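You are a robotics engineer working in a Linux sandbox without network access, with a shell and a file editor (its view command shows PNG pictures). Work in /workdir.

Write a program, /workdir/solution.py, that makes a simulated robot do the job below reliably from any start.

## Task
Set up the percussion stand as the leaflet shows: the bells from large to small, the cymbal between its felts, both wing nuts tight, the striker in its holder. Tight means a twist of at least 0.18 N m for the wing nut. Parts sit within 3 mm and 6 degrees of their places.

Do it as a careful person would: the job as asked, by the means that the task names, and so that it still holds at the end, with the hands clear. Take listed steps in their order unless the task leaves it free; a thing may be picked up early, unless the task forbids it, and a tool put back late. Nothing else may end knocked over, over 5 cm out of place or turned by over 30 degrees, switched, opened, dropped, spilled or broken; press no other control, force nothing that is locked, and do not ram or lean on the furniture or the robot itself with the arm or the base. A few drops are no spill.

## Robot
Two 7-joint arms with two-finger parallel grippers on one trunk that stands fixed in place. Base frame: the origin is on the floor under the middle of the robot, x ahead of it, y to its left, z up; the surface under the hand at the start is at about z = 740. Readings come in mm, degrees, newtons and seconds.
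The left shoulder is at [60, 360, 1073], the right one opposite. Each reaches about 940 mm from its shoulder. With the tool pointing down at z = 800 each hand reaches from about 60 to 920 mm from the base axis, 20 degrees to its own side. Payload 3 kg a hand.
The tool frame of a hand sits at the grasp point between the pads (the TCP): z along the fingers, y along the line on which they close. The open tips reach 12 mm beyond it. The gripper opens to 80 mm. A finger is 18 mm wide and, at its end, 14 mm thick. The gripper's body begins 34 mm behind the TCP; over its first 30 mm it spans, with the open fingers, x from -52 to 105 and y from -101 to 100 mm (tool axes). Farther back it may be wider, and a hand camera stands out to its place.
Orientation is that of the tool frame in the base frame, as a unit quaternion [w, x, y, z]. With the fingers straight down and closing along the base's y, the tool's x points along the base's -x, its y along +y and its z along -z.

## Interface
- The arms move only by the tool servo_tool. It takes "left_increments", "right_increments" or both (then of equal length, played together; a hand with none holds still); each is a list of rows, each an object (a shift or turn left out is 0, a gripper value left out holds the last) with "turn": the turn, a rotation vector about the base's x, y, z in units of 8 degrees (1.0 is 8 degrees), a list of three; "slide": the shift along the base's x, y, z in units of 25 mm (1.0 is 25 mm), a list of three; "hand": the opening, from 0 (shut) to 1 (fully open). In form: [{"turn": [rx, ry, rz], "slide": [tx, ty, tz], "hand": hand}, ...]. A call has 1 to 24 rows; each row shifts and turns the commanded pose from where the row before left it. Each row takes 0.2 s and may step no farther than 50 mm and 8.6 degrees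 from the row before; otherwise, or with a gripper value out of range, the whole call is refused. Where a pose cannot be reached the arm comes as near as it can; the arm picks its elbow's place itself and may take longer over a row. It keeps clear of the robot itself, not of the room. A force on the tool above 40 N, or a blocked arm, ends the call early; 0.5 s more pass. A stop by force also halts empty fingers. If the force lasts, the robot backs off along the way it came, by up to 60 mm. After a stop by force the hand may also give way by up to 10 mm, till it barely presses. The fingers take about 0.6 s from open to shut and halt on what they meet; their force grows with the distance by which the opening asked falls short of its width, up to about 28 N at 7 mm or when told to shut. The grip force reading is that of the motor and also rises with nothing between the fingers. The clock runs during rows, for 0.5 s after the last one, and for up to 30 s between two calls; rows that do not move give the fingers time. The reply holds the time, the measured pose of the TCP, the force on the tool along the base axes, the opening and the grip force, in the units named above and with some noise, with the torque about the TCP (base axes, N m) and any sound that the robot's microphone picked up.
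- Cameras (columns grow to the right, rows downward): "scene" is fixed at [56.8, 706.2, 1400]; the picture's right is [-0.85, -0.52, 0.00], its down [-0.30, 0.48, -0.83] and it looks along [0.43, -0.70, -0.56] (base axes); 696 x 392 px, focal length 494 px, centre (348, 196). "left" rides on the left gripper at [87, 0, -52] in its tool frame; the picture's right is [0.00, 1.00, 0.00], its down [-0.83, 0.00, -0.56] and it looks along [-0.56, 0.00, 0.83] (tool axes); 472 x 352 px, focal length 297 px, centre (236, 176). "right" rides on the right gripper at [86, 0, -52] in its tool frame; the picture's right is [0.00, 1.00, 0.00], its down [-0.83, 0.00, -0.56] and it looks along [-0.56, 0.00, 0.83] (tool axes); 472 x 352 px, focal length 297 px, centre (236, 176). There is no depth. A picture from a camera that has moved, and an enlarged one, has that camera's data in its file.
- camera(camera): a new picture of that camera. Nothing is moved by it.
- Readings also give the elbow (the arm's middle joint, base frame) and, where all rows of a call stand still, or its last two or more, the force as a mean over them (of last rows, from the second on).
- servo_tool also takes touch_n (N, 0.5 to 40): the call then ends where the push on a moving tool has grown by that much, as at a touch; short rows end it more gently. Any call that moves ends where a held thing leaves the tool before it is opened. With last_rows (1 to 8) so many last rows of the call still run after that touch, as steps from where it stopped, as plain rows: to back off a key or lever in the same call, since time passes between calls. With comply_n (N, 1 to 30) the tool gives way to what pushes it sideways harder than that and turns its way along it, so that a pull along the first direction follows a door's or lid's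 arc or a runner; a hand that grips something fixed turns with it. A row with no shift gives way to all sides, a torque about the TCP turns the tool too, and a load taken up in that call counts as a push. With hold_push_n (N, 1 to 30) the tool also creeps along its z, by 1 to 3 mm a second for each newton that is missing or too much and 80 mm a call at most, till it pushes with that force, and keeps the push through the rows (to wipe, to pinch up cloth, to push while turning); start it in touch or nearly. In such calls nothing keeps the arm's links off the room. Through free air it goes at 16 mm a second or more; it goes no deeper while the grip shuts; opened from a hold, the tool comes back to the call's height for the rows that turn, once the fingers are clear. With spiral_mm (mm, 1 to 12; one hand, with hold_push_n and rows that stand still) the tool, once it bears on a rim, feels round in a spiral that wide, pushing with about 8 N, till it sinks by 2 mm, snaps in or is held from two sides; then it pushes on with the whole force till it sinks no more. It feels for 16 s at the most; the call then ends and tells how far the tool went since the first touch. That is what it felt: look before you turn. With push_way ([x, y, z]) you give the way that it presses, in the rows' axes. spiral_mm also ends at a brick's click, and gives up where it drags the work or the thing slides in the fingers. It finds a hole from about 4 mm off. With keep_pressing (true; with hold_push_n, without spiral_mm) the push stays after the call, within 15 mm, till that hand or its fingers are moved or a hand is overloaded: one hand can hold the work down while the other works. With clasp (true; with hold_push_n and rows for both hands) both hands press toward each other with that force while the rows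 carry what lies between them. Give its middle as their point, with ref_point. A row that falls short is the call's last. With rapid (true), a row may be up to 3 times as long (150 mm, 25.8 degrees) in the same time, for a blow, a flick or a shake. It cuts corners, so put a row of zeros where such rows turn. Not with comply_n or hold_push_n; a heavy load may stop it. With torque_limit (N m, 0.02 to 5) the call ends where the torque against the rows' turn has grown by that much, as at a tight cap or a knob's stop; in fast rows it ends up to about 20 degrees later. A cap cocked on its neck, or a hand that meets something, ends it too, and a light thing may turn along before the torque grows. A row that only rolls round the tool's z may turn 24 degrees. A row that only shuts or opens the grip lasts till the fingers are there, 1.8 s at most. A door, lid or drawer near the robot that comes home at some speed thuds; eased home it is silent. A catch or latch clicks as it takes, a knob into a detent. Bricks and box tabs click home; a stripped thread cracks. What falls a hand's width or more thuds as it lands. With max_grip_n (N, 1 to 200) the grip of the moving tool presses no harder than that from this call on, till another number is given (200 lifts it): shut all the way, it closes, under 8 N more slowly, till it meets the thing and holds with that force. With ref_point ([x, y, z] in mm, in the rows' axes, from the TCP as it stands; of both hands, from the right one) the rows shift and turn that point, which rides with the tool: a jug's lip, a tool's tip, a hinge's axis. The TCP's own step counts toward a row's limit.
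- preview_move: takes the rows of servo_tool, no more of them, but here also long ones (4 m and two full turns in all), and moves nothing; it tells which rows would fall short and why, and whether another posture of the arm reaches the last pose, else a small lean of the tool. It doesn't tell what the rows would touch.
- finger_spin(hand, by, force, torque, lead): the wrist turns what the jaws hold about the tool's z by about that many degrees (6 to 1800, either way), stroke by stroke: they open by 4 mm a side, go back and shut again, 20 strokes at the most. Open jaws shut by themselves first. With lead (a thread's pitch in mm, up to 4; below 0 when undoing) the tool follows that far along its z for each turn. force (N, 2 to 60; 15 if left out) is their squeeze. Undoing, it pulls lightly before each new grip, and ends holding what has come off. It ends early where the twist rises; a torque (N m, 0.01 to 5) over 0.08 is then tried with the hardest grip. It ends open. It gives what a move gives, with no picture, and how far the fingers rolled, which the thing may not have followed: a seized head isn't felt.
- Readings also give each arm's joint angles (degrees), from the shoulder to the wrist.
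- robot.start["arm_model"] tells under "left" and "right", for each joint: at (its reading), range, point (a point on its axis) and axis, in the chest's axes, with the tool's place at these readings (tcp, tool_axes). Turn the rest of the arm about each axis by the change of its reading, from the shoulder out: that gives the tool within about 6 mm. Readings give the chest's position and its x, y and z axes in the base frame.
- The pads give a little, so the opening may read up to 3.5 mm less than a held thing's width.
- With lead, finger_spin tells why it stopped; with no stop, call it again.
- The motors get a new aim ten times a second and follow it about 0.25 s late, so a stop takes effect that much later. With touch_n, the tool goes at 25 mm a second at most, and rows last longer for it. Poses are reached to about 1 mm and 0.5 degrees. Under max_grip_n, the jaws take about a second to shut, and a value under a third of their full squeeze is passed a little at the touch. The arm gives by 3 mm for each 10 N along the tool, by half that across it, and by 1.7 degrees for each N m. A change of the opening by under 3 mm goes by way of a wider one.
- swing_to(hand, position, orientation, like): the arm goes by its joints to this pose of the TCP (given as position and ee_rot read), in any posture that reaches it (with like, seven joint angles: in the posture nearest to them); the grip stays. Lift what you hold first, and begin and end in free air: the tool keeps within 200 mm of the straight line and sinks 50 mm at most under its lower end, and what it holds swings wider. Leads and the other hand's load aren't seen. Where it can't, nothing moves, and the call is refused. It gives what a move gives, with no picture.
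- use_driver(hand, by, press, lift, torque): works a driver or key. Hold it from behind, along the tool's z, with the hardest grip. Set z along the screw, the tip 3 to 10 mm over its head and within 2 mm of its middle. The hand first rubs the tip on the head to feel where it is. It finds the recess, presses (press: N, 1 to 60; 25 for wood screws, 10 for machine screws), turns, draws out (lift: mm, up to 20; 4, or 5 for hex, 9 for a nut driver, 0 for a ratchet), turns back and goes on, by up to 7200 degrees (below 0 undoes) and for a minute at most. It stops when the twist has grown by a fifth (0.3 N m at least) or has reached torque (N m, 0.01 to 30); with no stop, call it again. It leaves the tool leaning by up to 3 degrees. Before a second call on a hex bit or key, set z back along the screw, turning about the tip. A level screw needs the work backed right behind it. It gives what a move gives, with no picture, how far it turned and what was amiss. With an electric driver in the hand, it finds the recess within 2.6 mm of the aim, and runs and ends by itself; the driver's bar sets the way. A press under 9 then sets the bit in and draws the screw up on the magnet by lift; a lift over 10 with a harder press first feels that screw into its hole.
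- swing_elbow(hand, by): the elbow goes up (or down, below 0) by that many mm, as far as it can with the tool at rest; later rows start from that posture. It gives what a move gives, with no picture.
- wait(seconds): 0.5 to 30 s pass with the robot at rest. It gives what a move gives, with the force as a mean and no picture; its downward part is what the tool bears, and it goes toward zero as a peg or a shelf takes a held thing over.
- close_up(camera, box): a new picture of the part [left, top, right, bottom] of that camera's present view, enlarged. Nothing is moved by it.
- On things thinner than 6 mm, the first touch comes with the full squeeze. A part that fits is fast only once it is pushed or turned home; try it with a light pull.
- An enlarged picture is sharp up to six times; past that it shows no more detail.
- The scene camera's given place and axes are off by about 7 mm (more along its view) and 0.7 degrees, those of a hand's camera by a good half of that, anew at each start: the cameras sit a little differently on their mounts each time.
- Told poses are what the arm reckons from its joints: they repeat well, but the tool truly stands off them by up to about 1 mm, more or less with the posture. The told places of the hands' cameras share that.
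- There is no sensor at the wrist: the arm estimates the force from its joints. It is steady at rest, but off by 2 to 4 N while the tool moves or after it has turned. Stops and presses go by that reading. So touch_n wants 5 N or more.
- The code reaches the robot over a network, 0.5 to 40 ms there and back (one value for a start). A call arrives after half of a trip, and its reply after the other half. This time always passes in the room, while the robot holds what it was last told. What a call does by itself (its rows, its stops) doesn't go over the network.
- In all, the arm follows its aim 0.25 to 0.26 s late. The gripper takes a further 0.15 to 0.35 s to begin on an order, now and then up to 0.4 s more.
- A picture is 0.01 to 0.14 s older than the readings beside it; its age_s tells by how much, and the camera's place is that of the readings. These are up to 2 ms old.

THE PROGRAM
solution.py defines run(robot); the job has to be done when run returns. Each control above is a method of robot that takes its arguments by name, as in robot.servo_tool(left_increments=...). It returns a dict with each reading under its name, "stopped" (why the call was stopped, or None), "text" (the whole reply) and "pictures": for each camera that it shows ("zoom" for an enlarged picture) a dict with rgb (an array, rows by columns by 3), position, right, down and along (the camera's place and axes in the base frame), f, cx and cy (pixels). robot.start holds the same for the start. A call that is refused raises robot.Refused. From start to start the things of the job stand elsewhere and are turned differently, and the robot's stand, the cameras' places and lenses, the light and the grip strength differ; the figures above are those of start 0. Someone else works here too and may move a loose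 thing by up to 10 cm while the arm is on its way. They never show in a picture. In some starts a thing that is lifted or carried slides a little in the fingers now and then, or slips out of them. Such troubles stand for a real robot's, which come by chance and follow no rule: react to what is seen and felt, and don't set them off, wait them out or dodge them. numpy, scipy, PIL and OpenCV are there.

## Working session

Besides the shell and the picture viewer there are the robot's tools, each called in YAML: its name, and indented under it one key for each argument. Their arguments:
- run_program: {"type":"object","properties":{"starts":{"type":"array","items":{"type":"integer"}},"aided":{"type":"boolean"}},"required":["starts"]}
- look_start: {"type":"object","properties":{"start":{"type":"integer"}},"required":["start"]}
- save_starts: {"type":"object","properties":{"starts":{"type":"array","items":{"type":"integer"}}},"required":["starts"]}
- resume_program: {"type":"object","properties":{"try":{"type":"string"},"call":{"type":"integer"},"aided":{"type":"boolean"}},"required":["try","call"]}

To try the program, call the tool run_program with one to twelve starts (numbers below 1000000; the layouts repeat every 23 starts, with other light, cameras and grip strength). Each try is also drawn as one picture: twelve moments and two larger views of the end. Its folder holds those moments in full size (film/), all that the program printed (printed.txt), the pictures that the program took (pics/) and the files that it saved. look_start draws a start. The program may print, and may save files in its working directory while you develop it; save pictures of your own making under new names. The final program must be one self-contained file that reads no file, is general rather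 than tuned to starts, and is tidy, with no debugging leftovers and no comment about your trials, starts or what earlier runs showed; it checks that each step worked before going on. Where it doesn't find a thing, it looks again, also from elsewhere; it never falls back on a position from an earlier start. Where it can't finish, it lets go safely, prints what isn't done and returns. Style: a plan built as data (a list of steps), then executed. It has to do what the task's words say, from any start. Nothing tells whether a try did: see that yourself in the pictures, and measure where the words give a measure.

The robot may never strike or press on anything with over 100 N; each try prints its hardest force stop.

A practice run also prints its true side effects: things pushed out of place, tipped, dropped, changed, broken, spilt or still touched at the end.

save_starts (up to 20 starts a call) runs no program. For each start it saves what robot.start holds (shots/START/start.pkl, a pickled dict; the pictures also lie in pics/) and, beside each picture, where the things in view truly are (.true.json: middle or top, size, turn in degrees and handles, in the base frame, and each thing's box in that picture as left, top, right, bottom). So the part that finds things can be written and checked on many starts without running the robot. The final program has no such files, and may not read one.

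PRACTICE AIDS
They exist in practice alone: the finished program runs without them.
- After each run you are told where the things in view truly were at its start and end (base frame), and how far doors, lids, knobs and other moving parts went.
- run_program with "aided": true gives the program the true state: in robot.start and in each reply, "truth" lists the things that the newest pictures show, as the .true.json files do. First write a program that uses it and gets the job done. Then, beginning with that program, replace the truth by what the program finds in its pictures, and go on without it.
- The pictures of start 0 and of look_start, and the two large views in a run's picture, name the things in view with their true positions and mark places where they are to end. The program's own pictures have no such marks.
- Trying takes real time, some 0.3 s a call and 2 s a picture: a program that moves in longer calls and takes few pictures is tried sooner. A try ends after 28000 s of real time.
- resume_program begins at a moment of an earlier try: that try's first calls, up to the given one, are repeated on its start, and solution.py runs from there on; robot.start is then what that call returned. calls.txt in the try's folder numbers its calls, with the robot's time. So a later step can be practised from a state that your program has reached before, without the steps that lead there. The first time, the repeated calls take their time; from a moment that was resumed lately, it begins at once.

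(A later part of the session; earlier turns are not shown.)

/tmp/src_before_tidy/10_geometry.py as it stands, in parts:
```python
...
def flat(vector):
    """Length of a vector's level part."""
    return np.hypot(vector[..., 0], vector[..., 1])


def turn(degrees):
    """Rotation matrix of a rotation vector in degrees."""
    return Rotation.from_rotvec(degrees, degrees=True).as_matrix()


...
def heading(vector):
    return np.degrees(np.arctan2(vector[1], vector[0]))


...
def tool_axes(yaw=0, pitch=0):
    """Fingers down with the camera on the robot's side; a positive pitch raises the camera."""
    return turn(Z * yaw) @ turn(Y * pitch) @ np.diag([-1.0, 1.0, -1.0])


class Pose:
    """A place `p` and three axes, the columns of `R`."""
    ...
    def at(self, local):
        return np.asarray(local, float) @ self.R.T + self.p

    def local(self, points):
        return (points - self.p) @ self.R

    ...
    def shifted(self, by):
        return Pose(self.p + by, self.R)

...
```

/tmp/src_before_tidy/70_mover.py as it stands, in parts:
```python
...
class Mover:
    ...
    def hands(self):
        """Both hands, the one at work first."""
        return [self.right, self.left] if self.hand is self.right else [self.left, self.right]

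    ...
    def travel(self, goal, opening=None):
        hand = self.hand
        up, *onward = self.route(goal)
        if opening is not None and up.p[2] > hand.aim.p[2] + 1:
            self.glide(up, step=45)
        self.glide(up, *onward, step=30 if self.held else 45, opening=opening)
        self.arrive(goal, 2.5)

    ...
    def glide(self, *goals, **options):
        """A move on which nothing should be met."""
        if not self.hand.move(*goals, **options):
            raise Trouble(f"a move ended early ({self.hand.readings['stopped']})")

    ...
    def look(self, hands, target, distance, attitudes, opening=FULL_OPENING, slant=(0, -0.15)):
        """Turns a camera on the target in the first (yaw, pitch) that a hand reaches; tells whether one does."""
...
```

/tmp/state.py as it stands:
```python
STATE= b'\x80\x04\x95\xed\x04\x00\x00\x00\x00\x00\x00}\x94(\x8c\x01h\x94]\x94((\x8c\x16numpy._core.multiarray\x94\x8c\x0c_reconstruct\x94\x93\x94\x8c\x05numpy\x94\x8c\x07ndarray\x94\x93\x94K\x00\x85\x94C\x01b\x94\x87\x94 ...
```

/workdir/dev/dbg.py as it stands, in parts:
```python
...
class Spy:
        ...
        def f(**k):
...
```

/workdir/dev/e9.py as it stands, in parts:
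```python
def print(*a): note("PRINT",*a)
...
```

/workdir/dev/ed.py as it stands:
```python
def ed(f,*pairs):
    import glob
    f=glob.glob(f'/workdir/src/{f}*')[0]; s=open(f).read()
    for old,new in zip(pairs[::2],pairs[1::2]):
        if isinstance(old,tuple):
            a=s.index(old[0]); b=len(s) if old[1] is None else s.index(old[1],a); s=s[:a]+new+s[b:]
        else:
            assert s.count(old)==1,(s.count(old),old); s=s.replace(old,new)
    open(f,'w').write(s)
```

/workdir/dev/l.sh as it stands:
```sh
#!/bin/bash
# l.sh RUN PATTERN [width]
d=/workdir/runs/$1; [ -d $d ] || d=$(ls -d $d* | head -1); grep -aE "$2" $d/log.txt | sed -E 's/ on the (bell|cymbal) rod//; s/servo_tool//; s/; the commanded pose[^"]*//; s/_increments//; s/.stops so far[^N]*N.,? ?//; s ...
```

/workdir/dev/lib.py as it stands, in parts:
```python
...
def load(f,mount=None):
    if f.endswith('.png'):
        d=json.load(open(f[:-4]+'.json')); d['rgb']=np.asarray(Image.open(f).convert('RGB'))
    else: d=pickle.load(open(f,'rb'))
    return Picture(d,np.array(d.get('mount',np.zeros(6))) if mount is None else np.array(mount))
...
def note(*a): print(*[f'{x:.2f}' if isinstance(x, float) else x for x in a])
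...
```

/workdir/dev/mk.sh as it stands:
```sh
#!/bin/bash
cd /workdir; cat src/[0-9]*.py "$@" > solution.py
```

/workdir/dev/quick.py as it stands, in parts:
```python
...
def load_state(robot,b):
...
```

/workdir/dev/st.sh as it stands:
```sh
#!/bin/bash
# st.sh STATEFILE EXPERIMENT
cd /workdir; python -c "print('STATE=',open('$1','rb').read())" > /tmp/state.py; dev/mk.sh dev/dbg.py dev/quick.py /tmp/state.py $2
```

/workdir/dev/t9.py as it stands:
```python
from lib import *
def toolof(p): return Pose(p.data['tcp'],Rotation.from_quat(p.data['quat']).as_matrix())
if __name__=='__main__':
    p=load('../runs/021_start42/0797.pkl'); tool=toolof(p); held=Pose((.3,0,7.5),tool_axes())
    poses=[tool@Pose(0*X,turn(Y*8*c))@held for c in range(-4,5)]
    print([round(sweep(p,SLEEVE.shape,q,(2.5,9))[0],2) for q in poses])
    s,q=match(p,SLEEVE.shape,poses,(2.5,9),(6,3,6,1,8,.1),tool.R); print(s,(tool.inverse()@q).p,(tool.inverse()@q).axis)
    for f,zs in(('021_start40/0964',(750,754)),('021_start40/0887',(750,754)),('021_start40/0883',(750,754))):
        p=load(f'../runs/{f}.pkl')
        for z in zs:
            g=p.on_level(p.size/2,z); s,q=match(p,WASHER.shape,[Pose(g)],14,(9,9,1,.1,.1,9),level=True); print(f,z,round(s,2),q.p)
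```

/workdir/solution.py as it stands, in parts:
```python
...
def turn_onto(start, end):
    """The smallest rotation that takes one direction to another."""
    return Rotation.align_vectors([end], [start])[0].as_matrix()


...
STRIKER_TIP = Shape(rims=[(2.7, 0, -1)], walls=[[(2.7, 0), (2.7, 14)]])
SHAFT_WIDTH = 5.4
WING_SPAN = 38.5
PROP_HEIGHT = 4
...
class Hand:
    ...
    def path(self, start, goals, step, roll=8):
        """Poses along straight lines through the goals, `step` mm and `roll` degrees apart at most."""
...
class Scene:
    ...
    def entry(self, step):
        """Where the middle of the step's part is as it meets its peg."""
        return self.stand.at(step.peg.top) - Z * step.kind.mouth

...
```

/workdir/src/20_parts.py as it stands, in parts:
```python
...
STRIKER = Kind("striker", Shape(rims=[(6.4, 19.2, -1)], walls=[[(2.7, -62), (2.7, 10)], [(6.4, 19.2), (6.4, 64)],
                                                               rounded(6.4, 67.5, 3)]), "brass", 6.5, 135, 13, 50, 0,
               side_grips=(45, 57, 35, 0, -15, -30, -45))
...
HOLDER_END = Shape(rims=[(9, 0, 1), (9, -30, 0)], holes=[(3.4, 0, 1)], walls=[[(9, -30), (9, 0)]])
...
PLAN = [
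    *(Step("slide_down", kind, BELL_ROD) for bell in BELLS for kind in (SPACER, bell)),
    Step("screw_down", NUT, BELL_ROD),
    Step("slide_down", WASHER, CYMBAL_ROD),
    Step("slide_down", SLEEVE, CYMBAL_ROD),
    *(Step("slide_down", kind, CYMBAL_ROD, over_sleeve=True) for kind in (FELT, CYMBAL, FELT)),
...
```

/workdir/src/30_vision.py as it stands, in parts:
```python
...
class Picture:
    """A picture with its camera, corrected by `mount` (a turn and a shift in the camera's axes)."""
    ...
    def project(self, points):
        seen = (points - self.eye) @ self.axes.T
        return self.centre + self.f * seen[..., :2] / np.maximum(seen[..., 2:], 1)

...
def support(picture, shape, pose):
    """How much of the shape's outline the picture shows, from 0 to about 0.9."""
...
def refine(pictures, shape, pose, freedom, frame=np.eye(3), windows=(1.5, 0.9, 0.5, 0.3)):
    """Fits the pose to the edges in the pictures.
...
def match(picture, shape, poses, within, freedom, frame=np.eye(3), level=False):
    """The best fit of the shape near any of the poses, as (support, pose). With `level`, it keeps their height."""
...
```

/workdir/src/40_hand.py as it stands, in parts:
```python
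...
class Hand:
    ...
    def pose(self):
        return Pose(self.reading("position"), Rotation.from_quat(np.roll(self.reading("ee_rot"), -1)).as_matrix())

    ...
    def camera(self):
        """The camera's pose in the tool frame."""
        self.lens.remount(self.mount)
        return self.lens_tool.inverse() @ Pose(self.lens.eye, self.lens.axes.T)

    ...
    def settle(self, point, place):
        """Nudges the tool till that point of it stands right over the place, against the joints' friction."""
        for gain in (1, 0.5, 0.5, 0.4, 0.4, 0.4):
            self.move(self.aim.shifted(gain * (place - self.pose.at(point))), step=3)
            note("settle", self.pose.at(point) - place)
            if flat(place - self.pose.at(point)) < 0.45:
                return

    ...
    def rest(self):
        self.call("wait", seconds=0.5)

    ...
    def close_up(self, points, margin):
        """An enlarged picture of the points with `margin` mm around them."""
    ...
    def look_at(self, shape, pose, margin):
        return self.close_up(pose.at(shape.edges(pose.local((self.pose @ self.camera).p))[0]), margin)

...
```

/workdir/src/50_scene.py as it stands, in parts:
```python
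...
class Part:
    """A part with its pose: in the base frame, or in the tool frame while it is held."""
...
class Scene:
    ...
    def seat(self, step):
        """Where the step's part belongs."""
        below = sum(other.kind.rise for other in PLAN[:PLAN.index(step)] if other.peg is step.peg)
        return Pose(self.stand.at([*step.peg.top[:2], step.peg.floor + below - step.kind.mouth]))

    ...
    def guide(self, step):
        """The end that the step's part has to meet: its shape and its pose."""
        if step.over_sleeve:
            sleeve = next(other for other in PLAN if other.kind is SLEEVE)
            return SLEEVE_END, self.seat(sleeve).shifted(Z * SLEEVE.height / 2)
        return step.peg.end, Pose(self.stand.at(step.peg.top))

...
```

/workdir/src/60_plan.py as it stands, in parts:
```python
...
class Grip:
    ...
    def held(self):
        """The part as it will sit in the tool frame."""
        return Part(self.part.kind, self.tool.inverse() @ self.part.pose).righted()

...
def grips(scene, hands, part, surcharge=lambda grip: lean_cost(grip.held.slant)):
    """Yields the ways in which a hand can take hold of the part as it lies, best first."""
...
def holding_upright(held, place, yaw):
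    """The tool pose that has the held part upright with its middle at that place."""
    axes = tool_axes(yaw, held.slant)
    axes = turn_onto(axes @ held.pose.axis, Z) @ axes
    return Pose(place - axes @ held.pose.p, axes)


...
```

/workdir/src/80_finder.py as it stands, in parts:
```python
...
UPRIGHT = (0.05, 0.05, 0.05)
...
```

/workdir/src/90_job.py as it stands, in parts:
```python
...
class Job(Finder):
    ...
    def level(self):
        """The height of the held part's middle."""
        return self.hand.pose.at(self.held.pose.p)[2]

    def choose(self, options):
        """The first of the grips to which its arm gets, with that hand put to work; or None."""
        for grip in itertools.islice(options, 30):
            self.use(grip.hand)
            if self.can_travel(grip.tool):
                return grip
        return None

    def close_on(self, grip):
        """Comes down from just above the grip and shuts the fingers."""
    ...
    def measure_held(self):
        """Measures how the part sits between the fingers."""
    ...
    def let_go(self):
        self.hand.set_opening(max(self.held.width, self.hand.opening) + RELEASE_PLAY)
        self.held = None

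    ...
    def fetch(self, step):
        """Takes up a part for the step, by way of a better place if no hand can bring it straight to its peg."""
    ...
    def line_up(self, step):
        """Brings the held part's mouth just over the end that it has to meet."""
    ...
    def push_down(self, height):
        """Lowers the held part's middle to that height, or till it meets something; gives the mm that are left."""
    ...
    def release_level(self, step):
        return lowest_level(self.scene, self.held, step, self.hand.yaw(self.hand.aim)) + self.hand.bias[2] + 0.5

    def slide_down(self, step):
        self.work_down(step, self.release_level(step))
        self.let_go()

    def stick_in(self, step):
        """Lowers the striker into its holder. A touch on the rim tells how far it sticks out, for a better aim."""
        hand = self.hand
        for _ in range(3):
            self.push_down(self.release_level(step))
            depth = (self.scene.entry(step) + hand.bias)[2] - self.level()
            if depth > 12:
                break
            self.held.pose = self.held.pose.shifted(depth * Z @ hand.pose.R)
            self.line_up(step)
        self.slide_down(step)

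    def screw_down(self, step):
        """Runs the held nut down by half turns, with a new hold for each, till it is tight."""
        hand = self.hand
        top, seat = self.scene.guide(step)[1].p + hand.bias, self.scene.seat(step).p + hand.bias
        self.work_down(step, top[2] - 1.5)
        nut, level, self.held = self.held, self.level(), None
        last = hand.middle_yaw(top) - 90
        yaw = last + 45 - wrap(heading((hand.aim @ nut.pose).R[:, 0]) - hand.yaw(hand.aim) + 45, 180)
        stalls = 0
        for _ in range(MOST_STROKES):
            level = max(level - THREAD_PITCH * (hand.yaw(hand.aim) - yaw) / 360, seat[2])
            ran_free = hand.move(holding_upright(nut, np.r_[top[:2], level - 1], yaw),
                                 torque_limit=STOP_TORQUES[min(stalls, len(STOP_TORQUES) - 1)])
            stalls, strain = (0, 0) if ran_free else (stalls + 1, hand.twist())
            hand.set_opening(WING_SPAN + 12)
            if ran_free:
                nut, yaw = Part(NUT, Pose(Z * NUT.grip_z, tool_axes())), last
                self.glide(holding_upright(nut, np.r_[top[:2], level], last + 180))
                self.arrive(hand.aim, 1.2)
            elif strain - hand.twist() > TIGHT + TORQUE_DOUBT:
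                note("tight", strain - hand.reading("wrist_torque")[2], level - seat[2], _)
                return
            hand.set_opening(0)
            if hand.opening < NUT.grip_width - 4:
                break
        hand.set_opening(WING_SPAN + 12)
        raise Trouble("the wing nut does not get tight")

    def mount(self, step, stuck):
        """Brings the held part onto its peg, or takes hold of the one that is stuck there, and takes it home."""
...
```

run_program:
  starts: [1012,2025,3038,4051,5067,6083]

```text
start 1012: the program ran to its end; ended at 1389 s after 946 calls; force stops 0; side effects: none; picture: runs/029_start1012/film.png
truly, at the start (base frame, mm): bell spacer middle [304.0, 109.0, 750.0], turned 144.0 degrees; cup bell middle [465.0, 285.0, 757.0], turned 90.0 degrees; bell spacer middle [537.0, 194.0, 758.0], turned 141.0 degrees; cup bell middle [370.0, 195.0, 757.0], turned 90.0 degrees; bell spacer middle [459.0, 44.0, 758.0], turned 170.0 degrees; cup bell middle [560.0, 285.0, 757.0], turned 90.0 degrees; bell spacer middle [426.0, -109.0, 758.0], turned -95.0 degrees; cup bell middle [370.0, 285.0, 757.0], turned 90.0 degrees; bell spacer middle [389.0, -116.0, 758.0], turned -102.0 degrees; cup bell middle [478.0, 205.0, 757.0], turned 86.0 degrees; seat washer middle [440.0, -170.0, 754.0], turned 90.0 degrees; cymbal sleeve middle [462.0, -266.0, 760.0], turned -64.0 degrees; cymbal felt middle [365.0, -175.0, 754.0], turned 90.0 degrees; china cymbal middle [560.0, -202.0, 760.0], turned 90.0 degrees; cymbal felt middle [376.0, -247.0, 754.0], turned -32.0 degrees; bell striker middle [614.0, 217.0, 820.0], turned 90.0 degrees
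truly, at the end (base frame, mm): bell spacer middle [540.0, 96.0, 840.0], turned 148.0 degrees; cup bell middle [539.0, 96.0, 776.0], turned 33.0 degrees; cup bell middle [540.0, 96.0, 798.0], turned 72.0 degrees; cup bell middle [540.0, 96.0, 821.0], turned -5.0 degrees; cup bell middle [540.0, 96.0, 843.0], turned 72.0 degrees; bell spacer middle [540.0, 96.0, 862.0], turned -93.0 degrees; cup bell middle [541.0, 96.0, 866.0], turned 10.0 degrees; china cymbal middle [539.0, -29.0, 814.0], turned 94.0 degrees; cymbal felt middle [539.0, -28.0, 831.0], turned -55.0 degrees; bell striker middle [543.0, 155.0, 830.0], turned 80.0 degrees; wing nut middle [539.0, -29.0, 848.0], turned 168.0 degrees; wing nut middle [540.0, 96.0, 886.0], turned 8.0 degrees; band t-shirt middle [446.0, 470.0, 771.0], its own corners (two of the hem, then the upper outer ends) [[546.0, 416.0, 746.0], [445.0, 526.0, 745.0], [447.0, 515.0, 762.0], [481.0, 388.0, 745.0]], the middle of its top edge [376.0, 495.0, 751.0], 21% lying open; shirt basket middle [450.0, 480.0, 770.0], turned -90.0 degrees; white fader cap middle [590.0, -652.0, 747.0], turned -115.0 degrees; band t-shirt middle [667.0, -437.0, 770.0], its own corners (two of the hem, then the upper outer ends) [[561.0, -396.0, 743.0], [661.0, -503.0, 741.0], [670.0, -478.0, 741.0], [632.0, -356.0, 741.0]], the middle of its top edge [746.0, -449.0, 744.0], 19% lying open
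Setback: the fingers missed the 43 mm bell.
The stand is set up.

start 2025: the program ran to its end; ended at 1311 s after 885 calls; force stops 0; side effects: none; picture: runs/029_start2025/film.png
truly, at the start (base frame, mm): bell spacer middle [502.0, -46.0, 758.0], turned 65.0 degrees; cup bell middle [515.0, 335.0, 757.0], turned 90.0 degrees; bell spacer middle [441.0, 113.0, 758.0], turned -29.0 degrees; cup bell middle [420.0, 245.0, 757.0], turned 90.0 degrees; bell spacer middle [368.0, -4.0, 758.0], turned -123.0 degrees; cup bell middle [599.0, 332.0, 757.0], turned 31.0 degrees; bell spacer middle [511.0, -175.0, 758.0], turned 147.0 degrees; cup bell middle [420.0, 335.0, 757.0], turned 90.0 degrees; bell spacer middle [430.0, 75.0, 758.0], turned -111.0 degrees; cup bell middle [510.0, 255.0, 757.0], turned 90.0 degrees; seat washer middle [490.0, -120.0, 754.0], turned 90.0 degrees; cymbal sleeve middle [519.0, 210.0, 760.0], turned -7.0 degrees; cymbal felt middle [415.0, -125.0, 754.0], turned 90.0 degrees; china cymbal middle [610.0, -152.0, 760.0], turned 90.0 degrees; cymbal felt middle [415.0, -190.0, 754.0], turned 90.0 degrees; bell striker middle [664.0, 267.0, 820.0], turned 90.0 degrees
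truly, at the end (base frame, mm): bell spacer middle [590.0, 145.0, 817.0], turned 64.0 degrees; cup bell middle [590.0, 145.0, 776.0], turned 8.0 degrees; bell spacer middle [590.0, 145.0, 773.0], turned -87.0 degrees; cup bell middle [590.0, 145.0, 799.0], turned 101.0 degrees; bell spacer middle [590.0, 145.0, 840.0], turned -120.0 degrees; cup bell middle [590.0, 145.0, 821.0], turned -68.0 degrees; cup bell middle [590.0, 145.0, 843.0], turned 10.0 degrees; bell spacer middle [590.0, 145.0, 795.0], turned -109.0 degrees; cup bell middle [591.0, 145.0, 866.0], turned 109.0 degrees; cymbal sleeve middle [589.0, 20.0, 824.0], turned 17.0 degrees; china cymbal middle [589.0, 20.0, 814.0], turned 109.0 degrees; cymbal felt middle [588.0, 20.0, 832.0], turned 101.0 degrees; bell striker middle [591.0, 200.0, 830.0], turned 80.0 degrees; wing nut middle [590.0, 20.0, 849.0], turned 162.0 degrees; wing nut middle [590.0, 145.0, 885.0], turned -7.0 degrees; band t-shirt middle [496.0, 519.0, 771.0], its own corners (two of the hem, then the upper outer ends) [[596.0, 465.0, 746.0], [495.0, 576.0, 745.0], [497.0, 565.0, 762.0], [532.0, 438.0, 745.0]], the middle of its top edge [426.0, 545.0, 751.0], 21% lying open
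Setback: a move ended early (stopped in row 17 (right hand): the held thing left the tool; the commanded pose is now the measured one).
The stand is set up.

start 3038: the program ran to its end; ended at 1618 s after 1096 calls; force stops 0; side effects: none; picture: runs/029_start3038/film.png
truly, at the start (base frame, mm): bell spacer middle [834.0, 210.0, 758.0], turned -32.0 degrees; cup bell middle [665.0, 235.0, 757.0], turned 90.0 degrees; bell spacer middle [502.0, 187.0, 747.0], turned 80.0 degrees; cup bell middle [570.0, 145.0, 757.0], turned 90.0 degrees; bell spacer middle [525.0, 244.0, 758.0], turned -81.0 degrees; cup bell middle [760.0, 235.0, 757.0], turned 90.0 degrees; bell spacer middle [523.0, -109.0, 758.0], turned 54.0 degrees; cup bell middle [584.0, 232.0, 757.0], turned -143.0 degrees; bell spacer middle [666.0, 109.0, 758.0], turned 173.0 degrees; cup bell middle [660.0, 155.0, 757.0], turned 90.0 degrees; seat washer middle [640.0, -220.0, 754.0], turned 90.0 degrees; cymbal sleeve middle [655.0, -178.0, 760.0], turned -74.0 degrees; cymbal felt middle [565.0, -225.0, 754.0], turned 90.0 degrees; china cymbal middle [760.0, -252.0, 760.0], turned 90.0 degrees; cymbal felt middle [565.0, -290.0, 754.0], turned 90.0 degrees; bell striker middle [814.0, 167.0, 820.0], turned 90.0 degrees
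truly, at the end (base frame, mm): cup bell middle [739.0, 45.0, 776.0], turned 10.0 degrees; bell spacer middle [739.0, 46.0, 840.0], turned -128.0 degrees; cup bell middle [739.0, 46.0, 798.0], turned 114.0 degrees; bell spacer middle [739.0, 46.0, 862.0], turned -130.0 degrees; cup bell middle [740.0, 45.0, 821.0], turned -3.0 degrees; cup bell middle [740.0, 45.0, 843.0], turned 145.0 degrees; cup bell middle [740.0, 46.0, 866.0], turned 82.0 degrees; cymbal sleeve middle [741.0, -80.0, 824.0], turned -82.0 degrees; china cymbal middle [741.0, -80.0, 814.0], turned 103.0 degrees; cymbal felt middle [740.0, -80.0, 831.0], turned 97.0 degrees; bell striker middle [738.0, 104.0, 830.0], turned 80.0 degrees; wing nut middle [741.0, -79.0, 848.0], turned -50.0 degrees; wing nut middle [740.0, 46.0, 886.0], turned -6.0 degrees; band t-shirt middle [646.0, 420.0, 771.0], its own corners (two of the hem, then the upper outer ends) [[746.0, 366.0, 746.0], [645.0, 476.0, 745.0], [647.0, 465.0, 762.0], [681.0, 338.0, 745.0]], the middle of its top edge [576.0, 445.0, 751.0], 21% lying open; shirt basket middle [650.0, 430.0, 770.0], turned -90.0 degrees
Setback: a move ended early (stopped in row 5 (left hand): the held thing left the tool; the commanded pose is now the measured one).
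The stand is set up.

start 4051: the program ran to its end; ended at 1228 s after 841 calls; force stops 0; side effects: none; picture: runs/029_start4051/film.png
truly, at the start (base frame, mm): bell spacer middle [545.0, 182.0, 758.0], turned -178.0 degrees; cup bell middle [615.0, 385.0, 757.0], turned 90.0 degrees; bell spacer middle [471.0, 385.0, 758.0], turned 38.0 degrees; cup bell middle [520.0, 295.0, 757.0], turned 90.0 degrees; bell spacer middle [477.0, 57.0, 758.0], turned -111.0 degrees; cup bell middle [710.0, 385.0, 757.0], turned 90.0 degrees; bell spacer middle [512.0, 128.0, 758.0], turned 69.0 degrees; cup bell middle [520.0, 385.0, 757.0], turned 90.0 degrees; bell spacer middle [581.0, -186.0, 758.0], turned 114.0 degrees; cup bell middle [610.0, 305.0, 757.0], turned 90.0 degrees; seat washer middle [590.0, -70.0, 754.0], turned 90.0 degrees; cymbal sleeve middle [556.0, 13.0, 760.0], turned 66.0 degrees; cymbal felt middle [499.0, -74.0, 754.0], turned 11.0 degrees; china cymbal middle [710.0, -102.0, 760.0], turned 90.0 degrees; cymbal felt middle [515.0, -140.0, 754.0], turned 90.0 degrees; bell striker middle [764.0, 317.0, 820.0], turned 90.0 degrees
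truly, at the end (base frame, mm): bell spacer middle [690.0, 196.0, 773.0], turned -164.0 degrees; cup bell middle [690.0, 196.0, 776.0], turned 18.0 degrees; bell spacer middle [689.0, 197.0, 840.0], turned 16.0 degrees; cup bell middle [690.0, 196.0, 798.0], turned 117.0 degrees; bell spacer middle [689.0, 196.0, 817.0], turned -95.0 degrees; cup bell middle [689.0, 196.0, 821.0], turned 5.0 degrees; bell spacer middle [690.0, 196.0, 795.0], turned 79.0 degrees; cup bell middle [690.0, 196.0, 843.0], turned 25.0 degrees; cup bell middle [690.0, 197.0, 866.0], turned 89.0 degrees; cymbal sleeve middle [689.0, 71.0, 824.0], turned 47.0 degrees; china cymbal middle [689.0, 71.0, 814.0], turned 98.0 degrees; cymbal felt middle [689.0, 71.0, 831.0], turned 86.0 degrees; bell striker middle [692.0, 255.0, 830.0], turned 90.0 degrees; wing nut middle [689.0, 71.0, 848.0], turned -81.0 degrees; wing nut middle [689.0, 196.0, 886.0], turned -15.0 degrees; band t-shirt middle [596.0, 570.0, 771.0], its own corners (two of the hem, then the upper outer ends) [[696.0, 516.0, 746.0], [595.0, 626.0, 745.0], [597.0, 615.0, 762.0], [631.0, 488.0, 745.0]], the middle of its top edge [526.0, 595.0, 751.0], 21% lying open
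The stand is set up.

start 5067: the program ran to its end; ended at 1278 s after 875 calls; force stops 0; side effects: none; picture: runs/029_start5067/film.png
truly, at the start (base frame, mm): bell spacer middle [327.0, 67.0, 758.0], turned 158.0 degrees; cup bell middle [465.0, 285.0, 757.0], turned 90.0 degrees; bell spacer middle [303.0, -216.0, 747.0], turned 77.0 degrees; cup bell middle [370.0, 195.0, 757.0], turned 90.0 degrees; bell spacer middle [396.0, -303.0, 750.0], turned -129.0 degrees; cup bell middle [560.0, 285.0, 757.0], turned 90.0 degrees; bell spacer middle [352.0, 134.0, 758.0], turned -109.0 degrees; cup bell middle [370.0, 285.0, 757.0], turned 90.0 degrees; bell spacer middle [399.0, -62.0, 758.0], turned -97.0 degrees; cup bell middle [460.0, 205.0, 757.0], turned 90.0 degrees; seat washer middle [440.0, -170.0, 754.0], turned 90.0 degrees; cymbal sleeve middle [432.0, -246.0, 760.0], turned 156.0 degrees; cymbal felt middle [374.0, -163.0, 754.0], turned -14.0 degrees; china cymbal middle [560.0, -202.0, 760.0], turned 90.0 degrees; cymbal felt middle [365.0, -240.0, 754.0], turned 90.0 degrees; bell striker middle [614.0, 217.0, 820.0], turned 90.0 degrees
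truly, at the end (base frame, mm): bell spacer middle [540.0, 94.0, 817.0], turned 167.0 degrees; cup bell middle [541.0, 94.0, 776.0], turned 3.0 degrees; cup bell middle [541.0, 94.0, 799.0], turned 102.0 degrees; cup bell middle [541.0, 94.0, 821.0], turned -4.0 degrees; bell spacer middle [541.0, 94.0, 773.0], turned -111.0 degrees; cup bell middle [541.0, 94.0, 843.0], turned 42.0 degrees; bell spacer middle [541.0, 94.0, 795.0], turned -77.0 degrees; cup bell middle [541.0, 94.0, 866.0], turned 81.0 degrees; china cymbal middle [541.0, -31.0, 814.0], turned 75.0 degrees; cymbal felt middle [540.0, -32.0, 831.0], turned 70.0 degrees; bell striker middle [543.0, 149.0, 830.0], turned 80.0 degrees; wing nut middle [540.0, -31.0, 848.0], turned 117.0 degrees; wing nut middle [541.0, 94.0, 886.0], turned 147.0 degrees; band t-shirt middle [446.0, 470.0, 771.0], its own corners (two of the hem, then the upper outer ends) [[546.0, 416.0, 746.0], [445.0, 526.0, 745.0], [447.0, 515.0, 762.0], [481.0, 388.0, 745.0]], the middle of its top edge [376.0, 495.0, 751.0], 21% lying open; shirt basket middle [450.0, 480.0, 770.0], turned -90.0 degrees; white fader cap middle [590.0, -652.0, 747.0], turned -115.0 degrees
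Setback: the spacer is no longer where it was.
The stand is set up.

start 6083: the program ran to its end; ended at 1381 s after 902 calls; force stops 1, the hardest at 40 N; side effects: none; picture: runs/029_start6083/film.png
truly, at the start (base frame, mm): bell spacer middle [472.0, 54.0, 758.0], turned 57.0 degrees; cup bell middle [565.0, 285.0, 757.0], turned 90.0 degrees; bell spacer middle [403.0, -37.0, 750.0], turned -2.0 degrees; cup bell middle [470.0, 195.0, 757.0], turned 90.0 degrees; bell spacer middle [419.0, 60.0, 758.0], turned 24.0 degrees; cup bell middle [660.0, 285.0, 757.0], turned 90.0 degrees; bell spacer middle [403.0, -97.0, 747.0], turned -67.0 degrees; cup bell middle [460.0, 293.0, 757.0], turned 28.0 degrees; bell spacer middle [631.0, 191.0, 758.0], turned 174.0 degrees; cup bell middle [560.0, 205.0, 757.0], turned 90.0 degrees; seat washer middle [540.0, -170.0, 754.0], turned 90.0 degrees; cymbal sleeve middle [572.0, 55.0, 760.0], turned 161.0 degrees; cymbal felt middle [465.0, -175.0, 754.0], turned 90.0 degrees; china cymbal middle [660.0, -202.0, 760.0], turned 90.0 degrees; cymbal felt middle [449.0, -240.0, 754.0], turned 32.0 degrees; bell striker middle [714.0, 217.0, 820.0], turned 90.0 degrees
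truly, at the end (base frame, mm): bell spacer middle [641.0, 95.0, 795.0], turned 49.0 degrees; cup bell middle [641.0, 95.0, 776.0], turned 4.0 degrees; bell spacer middle [641.0, 95.0, 840.0], turned 11.0 degrees; cup bell middle [642.0, 95.0, 798.0], turned 82.0 degrees; bell spacer middle [641.0, 95.0, 817.0], turned 25.0 degrees; cup bell middle [641.0, 95.0, 821.0], turned -3.0 degrees; bell spacer middle [642.0, 96.0, 862.0], turned 42.0 degrees; cup bell middle [642.0, 95.0, 843.0], turned -43.0 degrees; bell spacer middle [642.0, 96.0, 773.0], turned -96.0 degrees; cup bell middle [642.0, 95.0, 866.0], turned 94.0 degrees; cymbal sleeve middle [641.0, -30.0, 825.0], turned -167.0 degrees; china cymbal middle [642.0, -29.0, 814.0], turned 102.0 degrees; cymbal felt middle [641.0, -29.0, 831.0], turned 34.0 degrees; bell striker middle [644.0, 151.0, 830.0], turned 84.0 degrees; wing nut middle [641.0, -30.0, 848.0], turned 77.0 degrees; wing nut middle [641.0, 95.0, 886.0], turned 175.0 degrees
Setback: a move ended early (stopped in row 5 (left hand): the held thing left the tool; the commanded pose is now the measured one).
The stand is set up.
```

```bash
cd /workdir; ls runs/025_start26/state8*; cat > dev/e11.py <<'EOF'

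def two_views(job,step,tag):
    pics=[]; seat=job.scene.seat(step).shifted(job.hand.bias)
    for yaw in (0,-80):
        job.look(job.hands[:1],seat.p,170,[(yaw,-14),(yaw,-7),(yaw,0)],slant=(0,0.1))
        pics.append(job.hand.close_up([seat.p],72))
    h=refine(pics,HOLDER_END,Pose(job.scene.guide(step)[1].p+job.hand.bias),(3,3,1,*UPRIGHT))
    q=refine(pics,STRIKER.shape,seat,(3,3,1,3,3,.1),windows=(4,3,2,1.5,.9,.5,.3))
    note('TWO',tag,'mid',(q.p-h.p)[:2],'tip',(q.at(-67.5*Z)-h.p)[:2],'rim',(q.at(-37.5*Z)-h.p)[:2],'z',q.p[2]-h.p[2]-37.5,'holder',h.p-job.scene.guide(step)[1].p-job.hand.bias,[round(support(p,STRIKER.shape,q),2) for p in pics])
    return q,h
@quiet
def run(robot):
    job=load_state(robot,STATE); step=PLAN[-1]; robot=job.robot
    job.fetch(step); hand=job.hand
    hand.look_at(STRIKER.shape,hand.pose@job.held.pose,7)
    P=np.array([560,330,1060.]); sc=Picture(robot.camera(camera='scene')['pictures']['scene'],np.zeros(6))
    a=heading(sc.eye-P)-90
    for yaw in (a,a-180):
        job.travel(Pose(P,tool_axes(yaw))); hand.rest(); u,v=sc.project(P-Z*70)
        robot.close_up(camera='scene',box=[int(u-90),int(v-51),int(u+90),int(v+51)]); note('ROLL',hand.pose.p.tolist(),hand.pose.R.round(5).tolist())
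    job.mount(step,None)
    for k,(dx,up) in enumerate([(0,.5),(0,.5),(0,3),(0,3),(0,-1),(0,-1),(1.5,.5),(-1.5,.5),(1.5,3),(-1.5,3),(3,.5),(3,3),(0,.5)]):
        q,h=two_views(job,step,k)
        grip=job.choose(grips(job.scene,job.hands[:1],Part(STRIKER,q)))
        job.travel(grip.tool.shifted(Z*30),grip.opening); job.close_on(grip); yaw=hand.yaw(hand.aim)
        mid=np.r_[h.p[:2],q.p[2]]; tool=holding_upright(job.held,mid+Z*3,yaw); tip=mid-Z*64.5
        tool=Pose(tip,turn(Y*dx/2.05))@tool.shifted(-tip)
        job.glide(hand.aim.shifted(Z*3),tool,step=2); hand.settle(job.held.pose.at(-67.5*Z),tip)
        job.glide(hand.aim.shifted(Z*(up-3)),step=2); m=hand.pose@job.held.pose
        note('REL',dx,up,'tip',m.at(-67.5*Z)-mid+67.5*Z,'top',(m.at(50*Z)-mid)[:2]); job.let_go()
    two_views(job,step,'end')
EOF
dev/st.sh runs/025_start26/state843.pk dev/e11.py
```

```text
runs/025_start26/state843.pk
```

resume_program:
  try: "025_start26"
  call: 843

```text
start 26: the program ran to its end; ended at 1526 s after 260 calls; force stops 0; side effects: none; picture: runs/030_start26/film.png
truly, at the start (base frame, mm): bell spacer middle [545.0, 182.0, 758.0], turned -178.0 degrees; cup bell middle [615.0, 385.0, 757.0], turned 90.0 degrees; bell spacer middle [471.0, 385.0, 758.0], turned 38.0 degrees; cup bell middle [520.0, 295.0, 757.0], turned 90.0 degrees; bell spacer middle [477.0, 57.0, 758.0], turned -111.0 degrees; cup bell middle [710.0, 385.0, 757.0], turned 90.0 degrees; bell spacer middle [512.0, 128.0, 758.0], turned 69.0 degrees; cup bell middle [520.0, 385.0, 757.0], turned 90.0 degrees; bell spacer middle [581.0, -186.0, 758.0], turned 114.0 degrees; cup bell middle [610.0, 305.0, 757.0], turned 90.0 degrees; seat washer middle [590.0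, -70.0, 754.0], turned 90.0 degrees; cymbal sleeve middle [556.0, 13.0, 760.0], turned 66.0 degrees; cymbal felt middle [499.0, -74.0, 754.0], turned 11.0 degrees; china cymbal middle [710.0, -102.0, 760.0], turned 90.0 degrees; cymbal felt middle [515.0, -140.0, 754.0], turned 90.0 degrees; bell striker middle [764.0, 317.0, 820.0], turned 90.0 degrees
truly, at the end (base frame, mm): cup bell middle [690.0, 195.0, 776.0], turned 18.0 degrees; cup bell middle [690.0, 195.0, 798.0], turned 116.0 degrees; cup bell middle [690.0, 195.0, 821.0], turned 11.0 degrees; cup bell middle [690.0, 195.0, 843.0], turned 25.0 degrees; cup bell middle [691.0, 194.0, 866.0], turned 89.0 degrees; china cymbal middle [690.0, 69.0, 814.0], turned 97.0 degrees; cymbal felt middle [689.0, 69.0, 831.0], turned 81.0 degrees; bell striker middle [693.0, 252.0, 830.0], turned 90.0 degrees; wing nut middle [690.0, 70.0, 848.0], turned -104.0 degrees; wing nut middle [690.0, 195.0, 886.0], turned -14.0 degrees; percussion stand middle [690.0, 140.0, 818.0], turned -90.0 degrees; band t-shirt middle [596.0, 570.0, 771.0], its own corners (two of the hem, then the upper outer ends) [[696.0, 516.0, 746.0], [595.0, 626.0, 745.0], [597.0, 615.0, 762.0], [631.0, 488.0, 745.0]], the middle of its top edge [526.0, 595.0, 751.0], 21% lying open; work board middle [730.0, 120.0, 761.0], turned -90.0 degrees; shirt basket middle [600.0, 580.0, 770.0], turned -90.0 degrees; folded band t-shirt middle [869.0, 558.0, 771.0], turned -89.0 degrees; folded band t-shirt middle [878.0, 562.0, 750.0], turned -91.0 degrees
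```

```bash
cd /workdir; cp final_v2.py solution.py; dev/l.sh 030 '^# [0-9]+ (TWO|REL|CRASH|held|tip|push|recheck|guide)' 170 | sed 's/  */ /g'
```

```text
# 7 recheck striker 0.71 [762.82 315.93 819.55] [-0.7 -0.44 -0.12] [-0.02 0.03 1. ]
# 10 recheck striker 0.73 [762.61 315.67 819.59] [-0.21 -0.26 0.05] [-0.01 0.03 1. ]
# 14 tip 0.77 [ 2.37 -0.35 0. ]
# 14 held striker 0.77 [-0.01 -0.14 50.93] [-1.02 -0.14 0. ] [0.31 0.54] 12.30
# 28 guide striker on the holder 0.82 [689.46 250.96 793.23] [ 0.02 -0.56 0. ]
# 29 tip 0.67 [-0.33 0.06 0. ]
# 29 held striker 0.67 [ 0.13 -0.12 50.93] [0.14 0.03 0. ] [0.15 0.51] 12.30
# 32 push [690.07 250.19 831.07] -0.16 [ 0.3 -1.3 0.4]
# 40 TWO 0 mid [-1.52 -1.12] tip [ 0.22 -1.16] rim [-0.55 -1.14] z 1.07 holder [ 0.07 -0.01 0.09] [0.31,0.54]
# 48 REL 0 0.50 tip [-0.13 0.81 1.08] top [-0.19 0.54]
# 56 TWO 1 mid [ 0.48 -1.13] tip [-0.43 -0.84] rim [-0.02 -0.97] z 1.13 holder [ 0.07 -0.01 0.19] [0.27,0.57]
# 65 REL 0 0.50 tip [-0.22 0.81 0.3 ] top [-0.54 0.23]
# 73 TWO 2 mid [ 0.6 -1.47] tip [-0.33 -1.26] rim [ 0.09 -1.35] z 0.77 holder [0.07 0.15 0.07] [0.28,0.56]
# 85 REL 0 3 tip [-0.24 0.55 2.6 ] top [-0.52 0.13]
# 93 TWO 3 mid [ 0.14 -1.55] tip [-0.04 -1.24] rim [ 0.04 -1.38] z 0.91 holder [0.05 0.09 0.31] [0.31,0.59]
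# 103 REL 0 3 tip [-0.1 0.28 2.8 ] top [-0.31 -0.25]
# 111 TWO 4 mid [ 1.13 -1.72] tip [-0.4 -1.69] rim [ 0.28 -1.7 ] z 0.80 holder [ 0.04 -0.05 0.06] [0.32,0.57]
# 121 REL 0 -1 tip [0. 0.11 0.28] top [-0.28 -0.01]
# 129 TWO 5 mid [ 1.05 -1.26] tip [-0.47 -0.96] rim [ 0.21 -1.09] z 0.94 holder [0.2 0.15 0.01] [0.29,0.58]
# 137 REL 0 -1 tip [ 0.07 -0.15 0.18] top [0.54 0.22]
# 145 TWO 6 mid [ 1.17 -0.91] tip [-0.31 -0.71] rim [ 0.35 -0.8 ] z 1.39 holder [ 0.13 0.17 -0.01] [0.25,0.56]
# 154 REL 1.50 0.50 tip [-0.08 0.35 1. ] top [1.04 0.77]
# 162 TWO 7 mid [ 0.8 -1.34] tip [ 1.81 -1.4 ] rim [ 1.36 -1.37] z 0.31 holder [-0.09 0.2 0.19] [0.32,0.1]
# 170 REL -1.50 0.50 tip [-0.37 0.43 0.53] top [-2.97 0.44]
# 178 TWO 8 mid [ 0.55 -1.19] tip [-0.28 -0.87] rim [ 0.09 -1.01] z 1.29 holder [ 0.04 0.04 -0.08] [0.24,0.6]
# 186 REL 1.50 3 tip [0.22 0.52 3.5 ] top [1.46 0.06]
# 194 TWO 9 mid [ 1.75 -1.11] tip [-0.46 -0.72] rim [ 0.52 -0.89] z 0.65 holder [0.07 0.28 0.15] [0.28,0.57]
# 202 REL -1.50 3 tip [-0.15 0.31 3.66] top [-1.19 0.56]
# 210 TWO 10 mid [-1.78 0.67] tip [-0.1 -0.04] rim [-0.84 0.27] z -0.13 holder [-0.03 0.16 0.08] [0.72,0.57]
# 217 REL 3 0.50 tip [-0.07 0.31 0.54] top [3.78 0.53]
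# 225 TWO 11 mid [2.16 0.03] tip [-0.41 0.18] rim [0.73 0.11] z -0.32 holder [-0.08 0.14 -0.06] [0.7,0.53]
# 232 REL 3 3 tip [-0.14 0.1 2.13] top [3.65 0.35]
# 242 TWO 12 mid [1.53 0.23] tip [ 1.33 -0.29] rim [ 1.42 -0.06] z 1.03 holder [-0.05 -0.07 0.03] [0.69,0.11]
# 252 REL 0 0.50 tip [-0.2 -0.19 0.29] top [-0.6 -0.43]
# 260 TWO end mid [1.76 0.56] tip [ 1.7 -0.33] rim [1.72 0.06] z 1.05 holder [-0.28 0.22 0.1 ] [0.68,0.12]
```

```bash
cd /workdir/dev; cat > t12.py <<'EOF'
from lib import *
import re
from t9 import toolof
R='../runs/030_start26/'; log=open(R+'log.txt').read()
F=sorted(glob.glob(R+'[0-9]*.pkl')); num=lambda f:int(f[-8:-4])
top=np.array([689.5,251.05,793.3])
def side(p,seat):
    fr=turn(Z*heading(seat-p.eye))
    s,q=match(p,STRIKER.shape,[Pose(seat,turn(fr[:,0]*a)) for a in (0,-1,1,-2,2,-3,3)],(6,1),(.1,4,.5,3,.1,.1),fr)
    return s,q,fr[:,1]
if __name__=='__main__':
  for n,tag in re.findall(r'# (\d+) TWO (\w+)',log):
    pics=[load(f) for f in [f for f in F if num(f)<=int(n)][-2:]]
    h=refine(pics,HOLDER_END,Pose(top),(3,3,1,*UPRIGHT)).p
    fits=[side(p,h+Z*37.5) for p in pics]; A=np.array([f[2][:2] for f in fits])
    o=[np.linalg.solve(A,[(q.at(Z*z)-h)@l for _,q,l in fits]) for z in (0,-67.5,-37.5)]
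    print(tag,[round(f[0],2) for f in fits],'mid',o[0],round(flat(o[0]),2),'tip',o[1],'rim',round(flat(o[2]),2))
  xs=[]
  for n,p,Rm in re.findall(r'# (\d+) ROLL (\[.*?\]) (\[\[.*\]\])',log):
    pic=load(R+f'{int(n):04d}.pkl'); tool=Pose(eval(p),np.array(eval(Rm))); q0=tool@Pose((0,0,50.9),tool_axes()); fr=turn(Z*heading(q0.p-pic.eye))
    s,q=match(pic,STRIKER.shape,[q0],25,(.1,9,9,3,.1,.1),fr); xs.append([tool.local(q.at(Z*z))[0] for z in (50.9,19,-67.5)]); print(round(s,2),np.array(xs[-1]),tool.local(q.p))
  print('tool x of pivot, rim, tip',np.mean(xs,0))
EOF
python t12.py
```

```text
0 [0.69, 0.54] mid [-1.32 -2.24] 2.6 tip [-0.    0.81] rim 0.8
1 [0.3, 0.6] mid [ 0.51 -1.19] 1.29 tip [-0.37 -0.95] rim 1.06
2 [0.33, 0.61] mid [ 0.63 -1.62] 1.74 tip [-0.2  -2.03] rim 1.85
3 [0.71, 0.6] mid [ 0.31 -2.48] 2.5 tip [-0.36  0.39] rim 0.89
4 [0.71, 0.59] mid [ 1.25 -2.37] 2.68 tip [-0.75  0.31] rim 0.89
5 [0.7, 0.59] mid [ 1.27 -2.4 ] 2.71 tip [-0.7   0.37] rim 0.88
6 [0.29, 0.6] mid [ 1.19 -0.86] 1.47 tip [-0.29 -0.57] rim 0.79
7 [0.7, 0.58] mid [ 2.26 -2.11] 3.1 tip [-0.79  0.3 ] rim 0.96
8 [0.3, 0.62] mid [ 0.64 -1.63] 1.75 tip [-0.01 -2.19] rim 1.96
9 [0.7, 0.58] mid [ 1.95 -2.29] 3.01 tip [-0.72  0.38] rim 0.94
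10 [0.72, 0.57] mid [-1.74  0.67] 1.87 tip [ 0.04 -0.04] rim 0.8
11 [0.7, 0.56] mid [2.19 0.  ] 2.19 tip [-0.34  0.11] rim 0.79
12 [0.7, 0.16] mid [-1.97  0.23] 1.99 tip [-4.77 -0.32] rim 3.53
end [0.69, 0.13] mid [-1.34  0.56] 1.45 tip [-4.21 -0.37] rim 2.94
0.31 [5.95 5.45 4.09] [ 5.15  2.51 52.89]
0.37 [-5.41 -5.23 -4.76] [-5.13  4.15 43.22]
tool x of pivot, rim, tip [ 0.27  0.11 -0.33]
```

```bash
cd /workdir; md5sum solution.py final_v2.py; grep -c lean_on_rim src/90_job.py; cat > /tmp/e.py <<'EOF'
import sys; sys.path.insert(0,'/workdir/dev')
from ed import ed
ed('90',('    def stick_in(self, step):','    def screw_down'),'''    def lean_on_rim(self, step):
        """Leans the striker on the holder's rim with its tip in the middle, so that it does not topple when let go."""
        hand, tip = self.hand, self.held.pose.at(Z * STRIKER.mouth)
        axes = turn(Y * STRIKER_LEAN) @ hand.aim.R
        self.glide(Pose(hand.aim.at(tip) - axes @ tip, axes), step=1)
        middle = self.scene.seat(step).p + hand.bias
        hand.settle(tip, np.r_[middle[:2], hand.pose.at(tip)[2]] + X * 0.3)

    def stick_in(self, step):
        """Lowers the striker into its holder. A touch on the rim tells how far it sticks out, for a better aim."""
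        hand = self.hand
        for _ in range(3):
            self.push_down(self.release_level(step) + 3)
            depth = (self.scene.entry(step) + hand.bias)[2] - self.level()
            if depth > 12:
                self.lean_on_rim(step)
                break
            self.held.pose = self.held.pose.shifted(depth * Z @ hand.pose.R)
            self.line_up(step)
        self.slide_down(step)

''')
ed('20','SHAFT_WIDTH = 5.4\n','STRIKER_LEAN = 1.5  # what the play in the holder allows\nSHAFT_WIDTH = 5.4\n')
EOF
grep -q lean_on_rim src/90_job.py || python /tmp/e.py; cat > dev/e12.py <<'EOF'

def side(p,seat):
    fr=turn(Z*heading(seat-p.eye))
    s,q=max((match(p,STRIKER.shape,[Pose(seat-Z*67.5,turn(fr[:,0]*a))@Pose(Z*67.5)],1.5,(.1,2,.5,2,.1,.1),fr) for a in (0,-1,1,-2,2,-3,3)),key=lambda f:f[0])
    return s,q,fr[:,1]
def two_views(job,step,tag):
    pics=[]; seat=job.scene.seat(step).shifted(job.hand.bias)
    for yaw in (10,-55):
        job.look(job.hands[:1],seat.p,170,[(yaw,-14),(yaw,-7),(yaw,0)],slant=(0,0.1))
        pics.append(job.hand.close_up([seat.p],72))
    h=refine(pics,HOLDER_END,Pose(job.scene.guide(step)[1].p+job.hand.bias),(3,3,1,*UPRIGHT)).p
    fits=[side(p,h+Z*37.5) for p in pics]; A=np.array([f[2][:2] for f in fits])
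    o=[np.linalg.solve(A,[(q.at(Z*z)-h)@l for _,q,l in fits]) for z in (0,-67.5)]
    note('TWO',tag,[round(f[0],2) for f in fits],'mid',o[0],float(flat(o[0])),'tip',o[1])
    return Pose(h+[*o[0],37.5],turn_onto(Z,np.r_[o[0]-o[1],67.5]))
@quiet
def run(robot):
    global STRIKER_LEAN
    job=load_state(robot,STATE); step=PLAN[-1]
    job.fetch(step); hand=job.hand
    leans=[1.5,1.5,1.5,1.5,1.5,1.1,1.1,1.1,1.1,1.9,1.9,1.5]
    for k,STRIKER_LEAN in enumerate(leans):
        job.mount(step,None); q=two_views(job,step,STRIKER_LEAN)
        if k==len(leans)-1: break
        grip=job.choose(grips(job.scene,job.hands[:1],Part(STRIKER,q)))
        job.travel(grip.tool.shifted(Z*30),grip.opening); job.close_on(grip)
        job.glide(hand.aim.shifted(q.axis*40),step=10); job.measure_held()
EOF
dev/st.sh runs/025_start26/state843.pk dev/e12.py; python -m py_compile solution.py
```

```text
90b8d9b92c80bb9ee624e76b00371acf  solution.py
90b8d9b92c80bb9ee624e76b00371acf  final_v2.py
0
```

resume_program:
  try: "025_start26"
  call: 843

```text
start 26: the program ran to its end; ended at 1593 s after 341 calls; force stops 0; side effects: none; picture: runs/031_start26/film.png
truly, at the start (base frame, mm): bell spacer middle [545.0, 182.0, 758.0], turned -178.0 degrees; cup bell middle [615.0, 385.0, 757.0], turned 90.0 degrees; bell spacer middle [471.0, 385.0, 758.0], turned 38.0 degrees; cup bell middle [520.0, 295.0, 757.0], turned 90.0 degrees; bell spacer middle [477.0, 57.0, 758.0], turned -111.0 degrees; cup bell middle [710.0, 385.0, 757.0], turned 90.0 degrees; bell spacer middle [512.0, 128.0, 758.0], turned 69.0 degrees; cup bell middle [520.0, 385.0, 757.0], turned 90.0 degrees; bell spacer middle [581.0, -186.0, 758.0], turned 114.0 degrees; cup bell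 middle [610.0, 305.0, 757.0], turned 90.0 degrees; seat washer middle [590.0, -70.0, 754.0], turned 90.0 degrees; cymbal sleeve middle [556.0, 13.0, 760.0], turned 66.0 degrees; cymbal felt middle [499.0, -74.0, 754.0], turned 11.0 degrees; china cymbal middle [710.0, -102.0, 760.0], turned 90.0 degrees; cymbal felt middle [515.0, -140.0, 754.0], turned 90.0 degrees; bell striker middle [764.0, 317.0, 820.0], turned 90.0 degrees
truly, at the end (base frame, mm): cup bell middle [690.0, 195.0, 776.0], turned 18.0 degrees; cup bell middle [690.0, 194.0, 798.0], turned 116.0 degrees; cup bell middle [690.0, 194.0, 821.0], turned 11.0 degrees; cup bell middle [691.0, 195.0, 843.0], turned 25.0 degrees; cup bell middle [691.0, 194.0, 866.0], turned 89.0 degrees; china cymbal middle [690.0, 69.0, 814.0], turned 97.0 degrees; cymbal felt middle [690.0, 69.0, 831.0], turned 81.0 degrees; bell striker middle [693.0, 251.0, 830.0], turned 25.0 degrees; wing nut middle [690.0, 69.0, 848.0], turned -104.0 degrees; wing nut middle [690.0, 194.0, 886.0], turned -15.0 degrees; percussion stand middle [690.0, 139.0, 818.0], turned -90.0 degrees; work board middle [730.0, 120.0, 761.0], turned -90.0 degrees; band t-shirt middle [596.0, 570.0, 771.0], its own corners (two of the hem, then the upper outer ends) [[696.0, 516.0, 746.0], [595.0, 626.0, 745.0], [597.0, 615.0, 762.0], [631.0, 488.0, 745.0]], the middle of its top edge [526.0, 595.0, 751.0], 21% lying open; shirt basket middle [600.0, 580.0, 770.0], turned -90.0 degrees; folded band t-shirt middle [869.0, 558.0, 771.0], turned -89.0 degrees; percussion leaflet middle [892.0, 60.0, 881.0], turned -90.0 degrees
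```

```bash
cd /workdir; cp final_v2.py solution.py; r=$(ls runs | tail -1); echo $r; dev/l.sh $r '^# [0-9]+ (TWO|CRASH|feel)' 170 | sed 's/  */ /g' | head -30; dev/l.sh $r '^# [0-9]+ push' 170 | wc -l
```

```text
031_start26
# 38 TWO 1.50 [0.69,0.61] mid [ 2.49 -0.89] 2.64 tip [-0.7 -0.27]
# 66 TWO 1.50 [0.71,0.63] mid [ 2.47 -1.02] 2.67 tip [-0.39 -0.17]
# 91 TWO 1.50 [0.69,0.64] mid [ 2.75 -1.14] 2.97 tip [-0.63 0.15]
# 122 TWO 1.50 [0.68,0.63] mid [ 2.89 -0.63] 2.96 tip [-0.64 -0.15]
# 149 TWO 1.50 [0.69,0.65] mid [ 2.19 -0.69] 2.30 tip [-0.26 -0.28]
# 174 TWO 1.10 [0.71,0.66] mid [-2.28 0.9 ] 2.45 tip [ 0.73 -0.44]
# 199 TWO 1.10 [0.68,0.65] mid [2.79 0.83] 2.91 tip [-0.61 -0.67]
# 232 TWO 1.10 [0.7,0.62] mid [ 2.08 -0.17] 2.09 tip [0.39 0. ]
# 260 TWO 1.10 [0.68,0.64] mid [ 3.02 -0.39] 3.04 tip [-0.52 -0.04]
# 285 TWO 1.90 [0.69,0.65] mid [2.94 0.38] 2.97 tip [-0.4 -0.36]
# 311 TWO 1.90 [0.71,0.63] mid [ 2.39 -0.68] 2.48 tip [ 0.07 -0.11]
# 341 TWO 1.50 [0.67,0.61] mid [ 2.81 -0.64] 2.88 tip [-0.51 -0.35]
24
```

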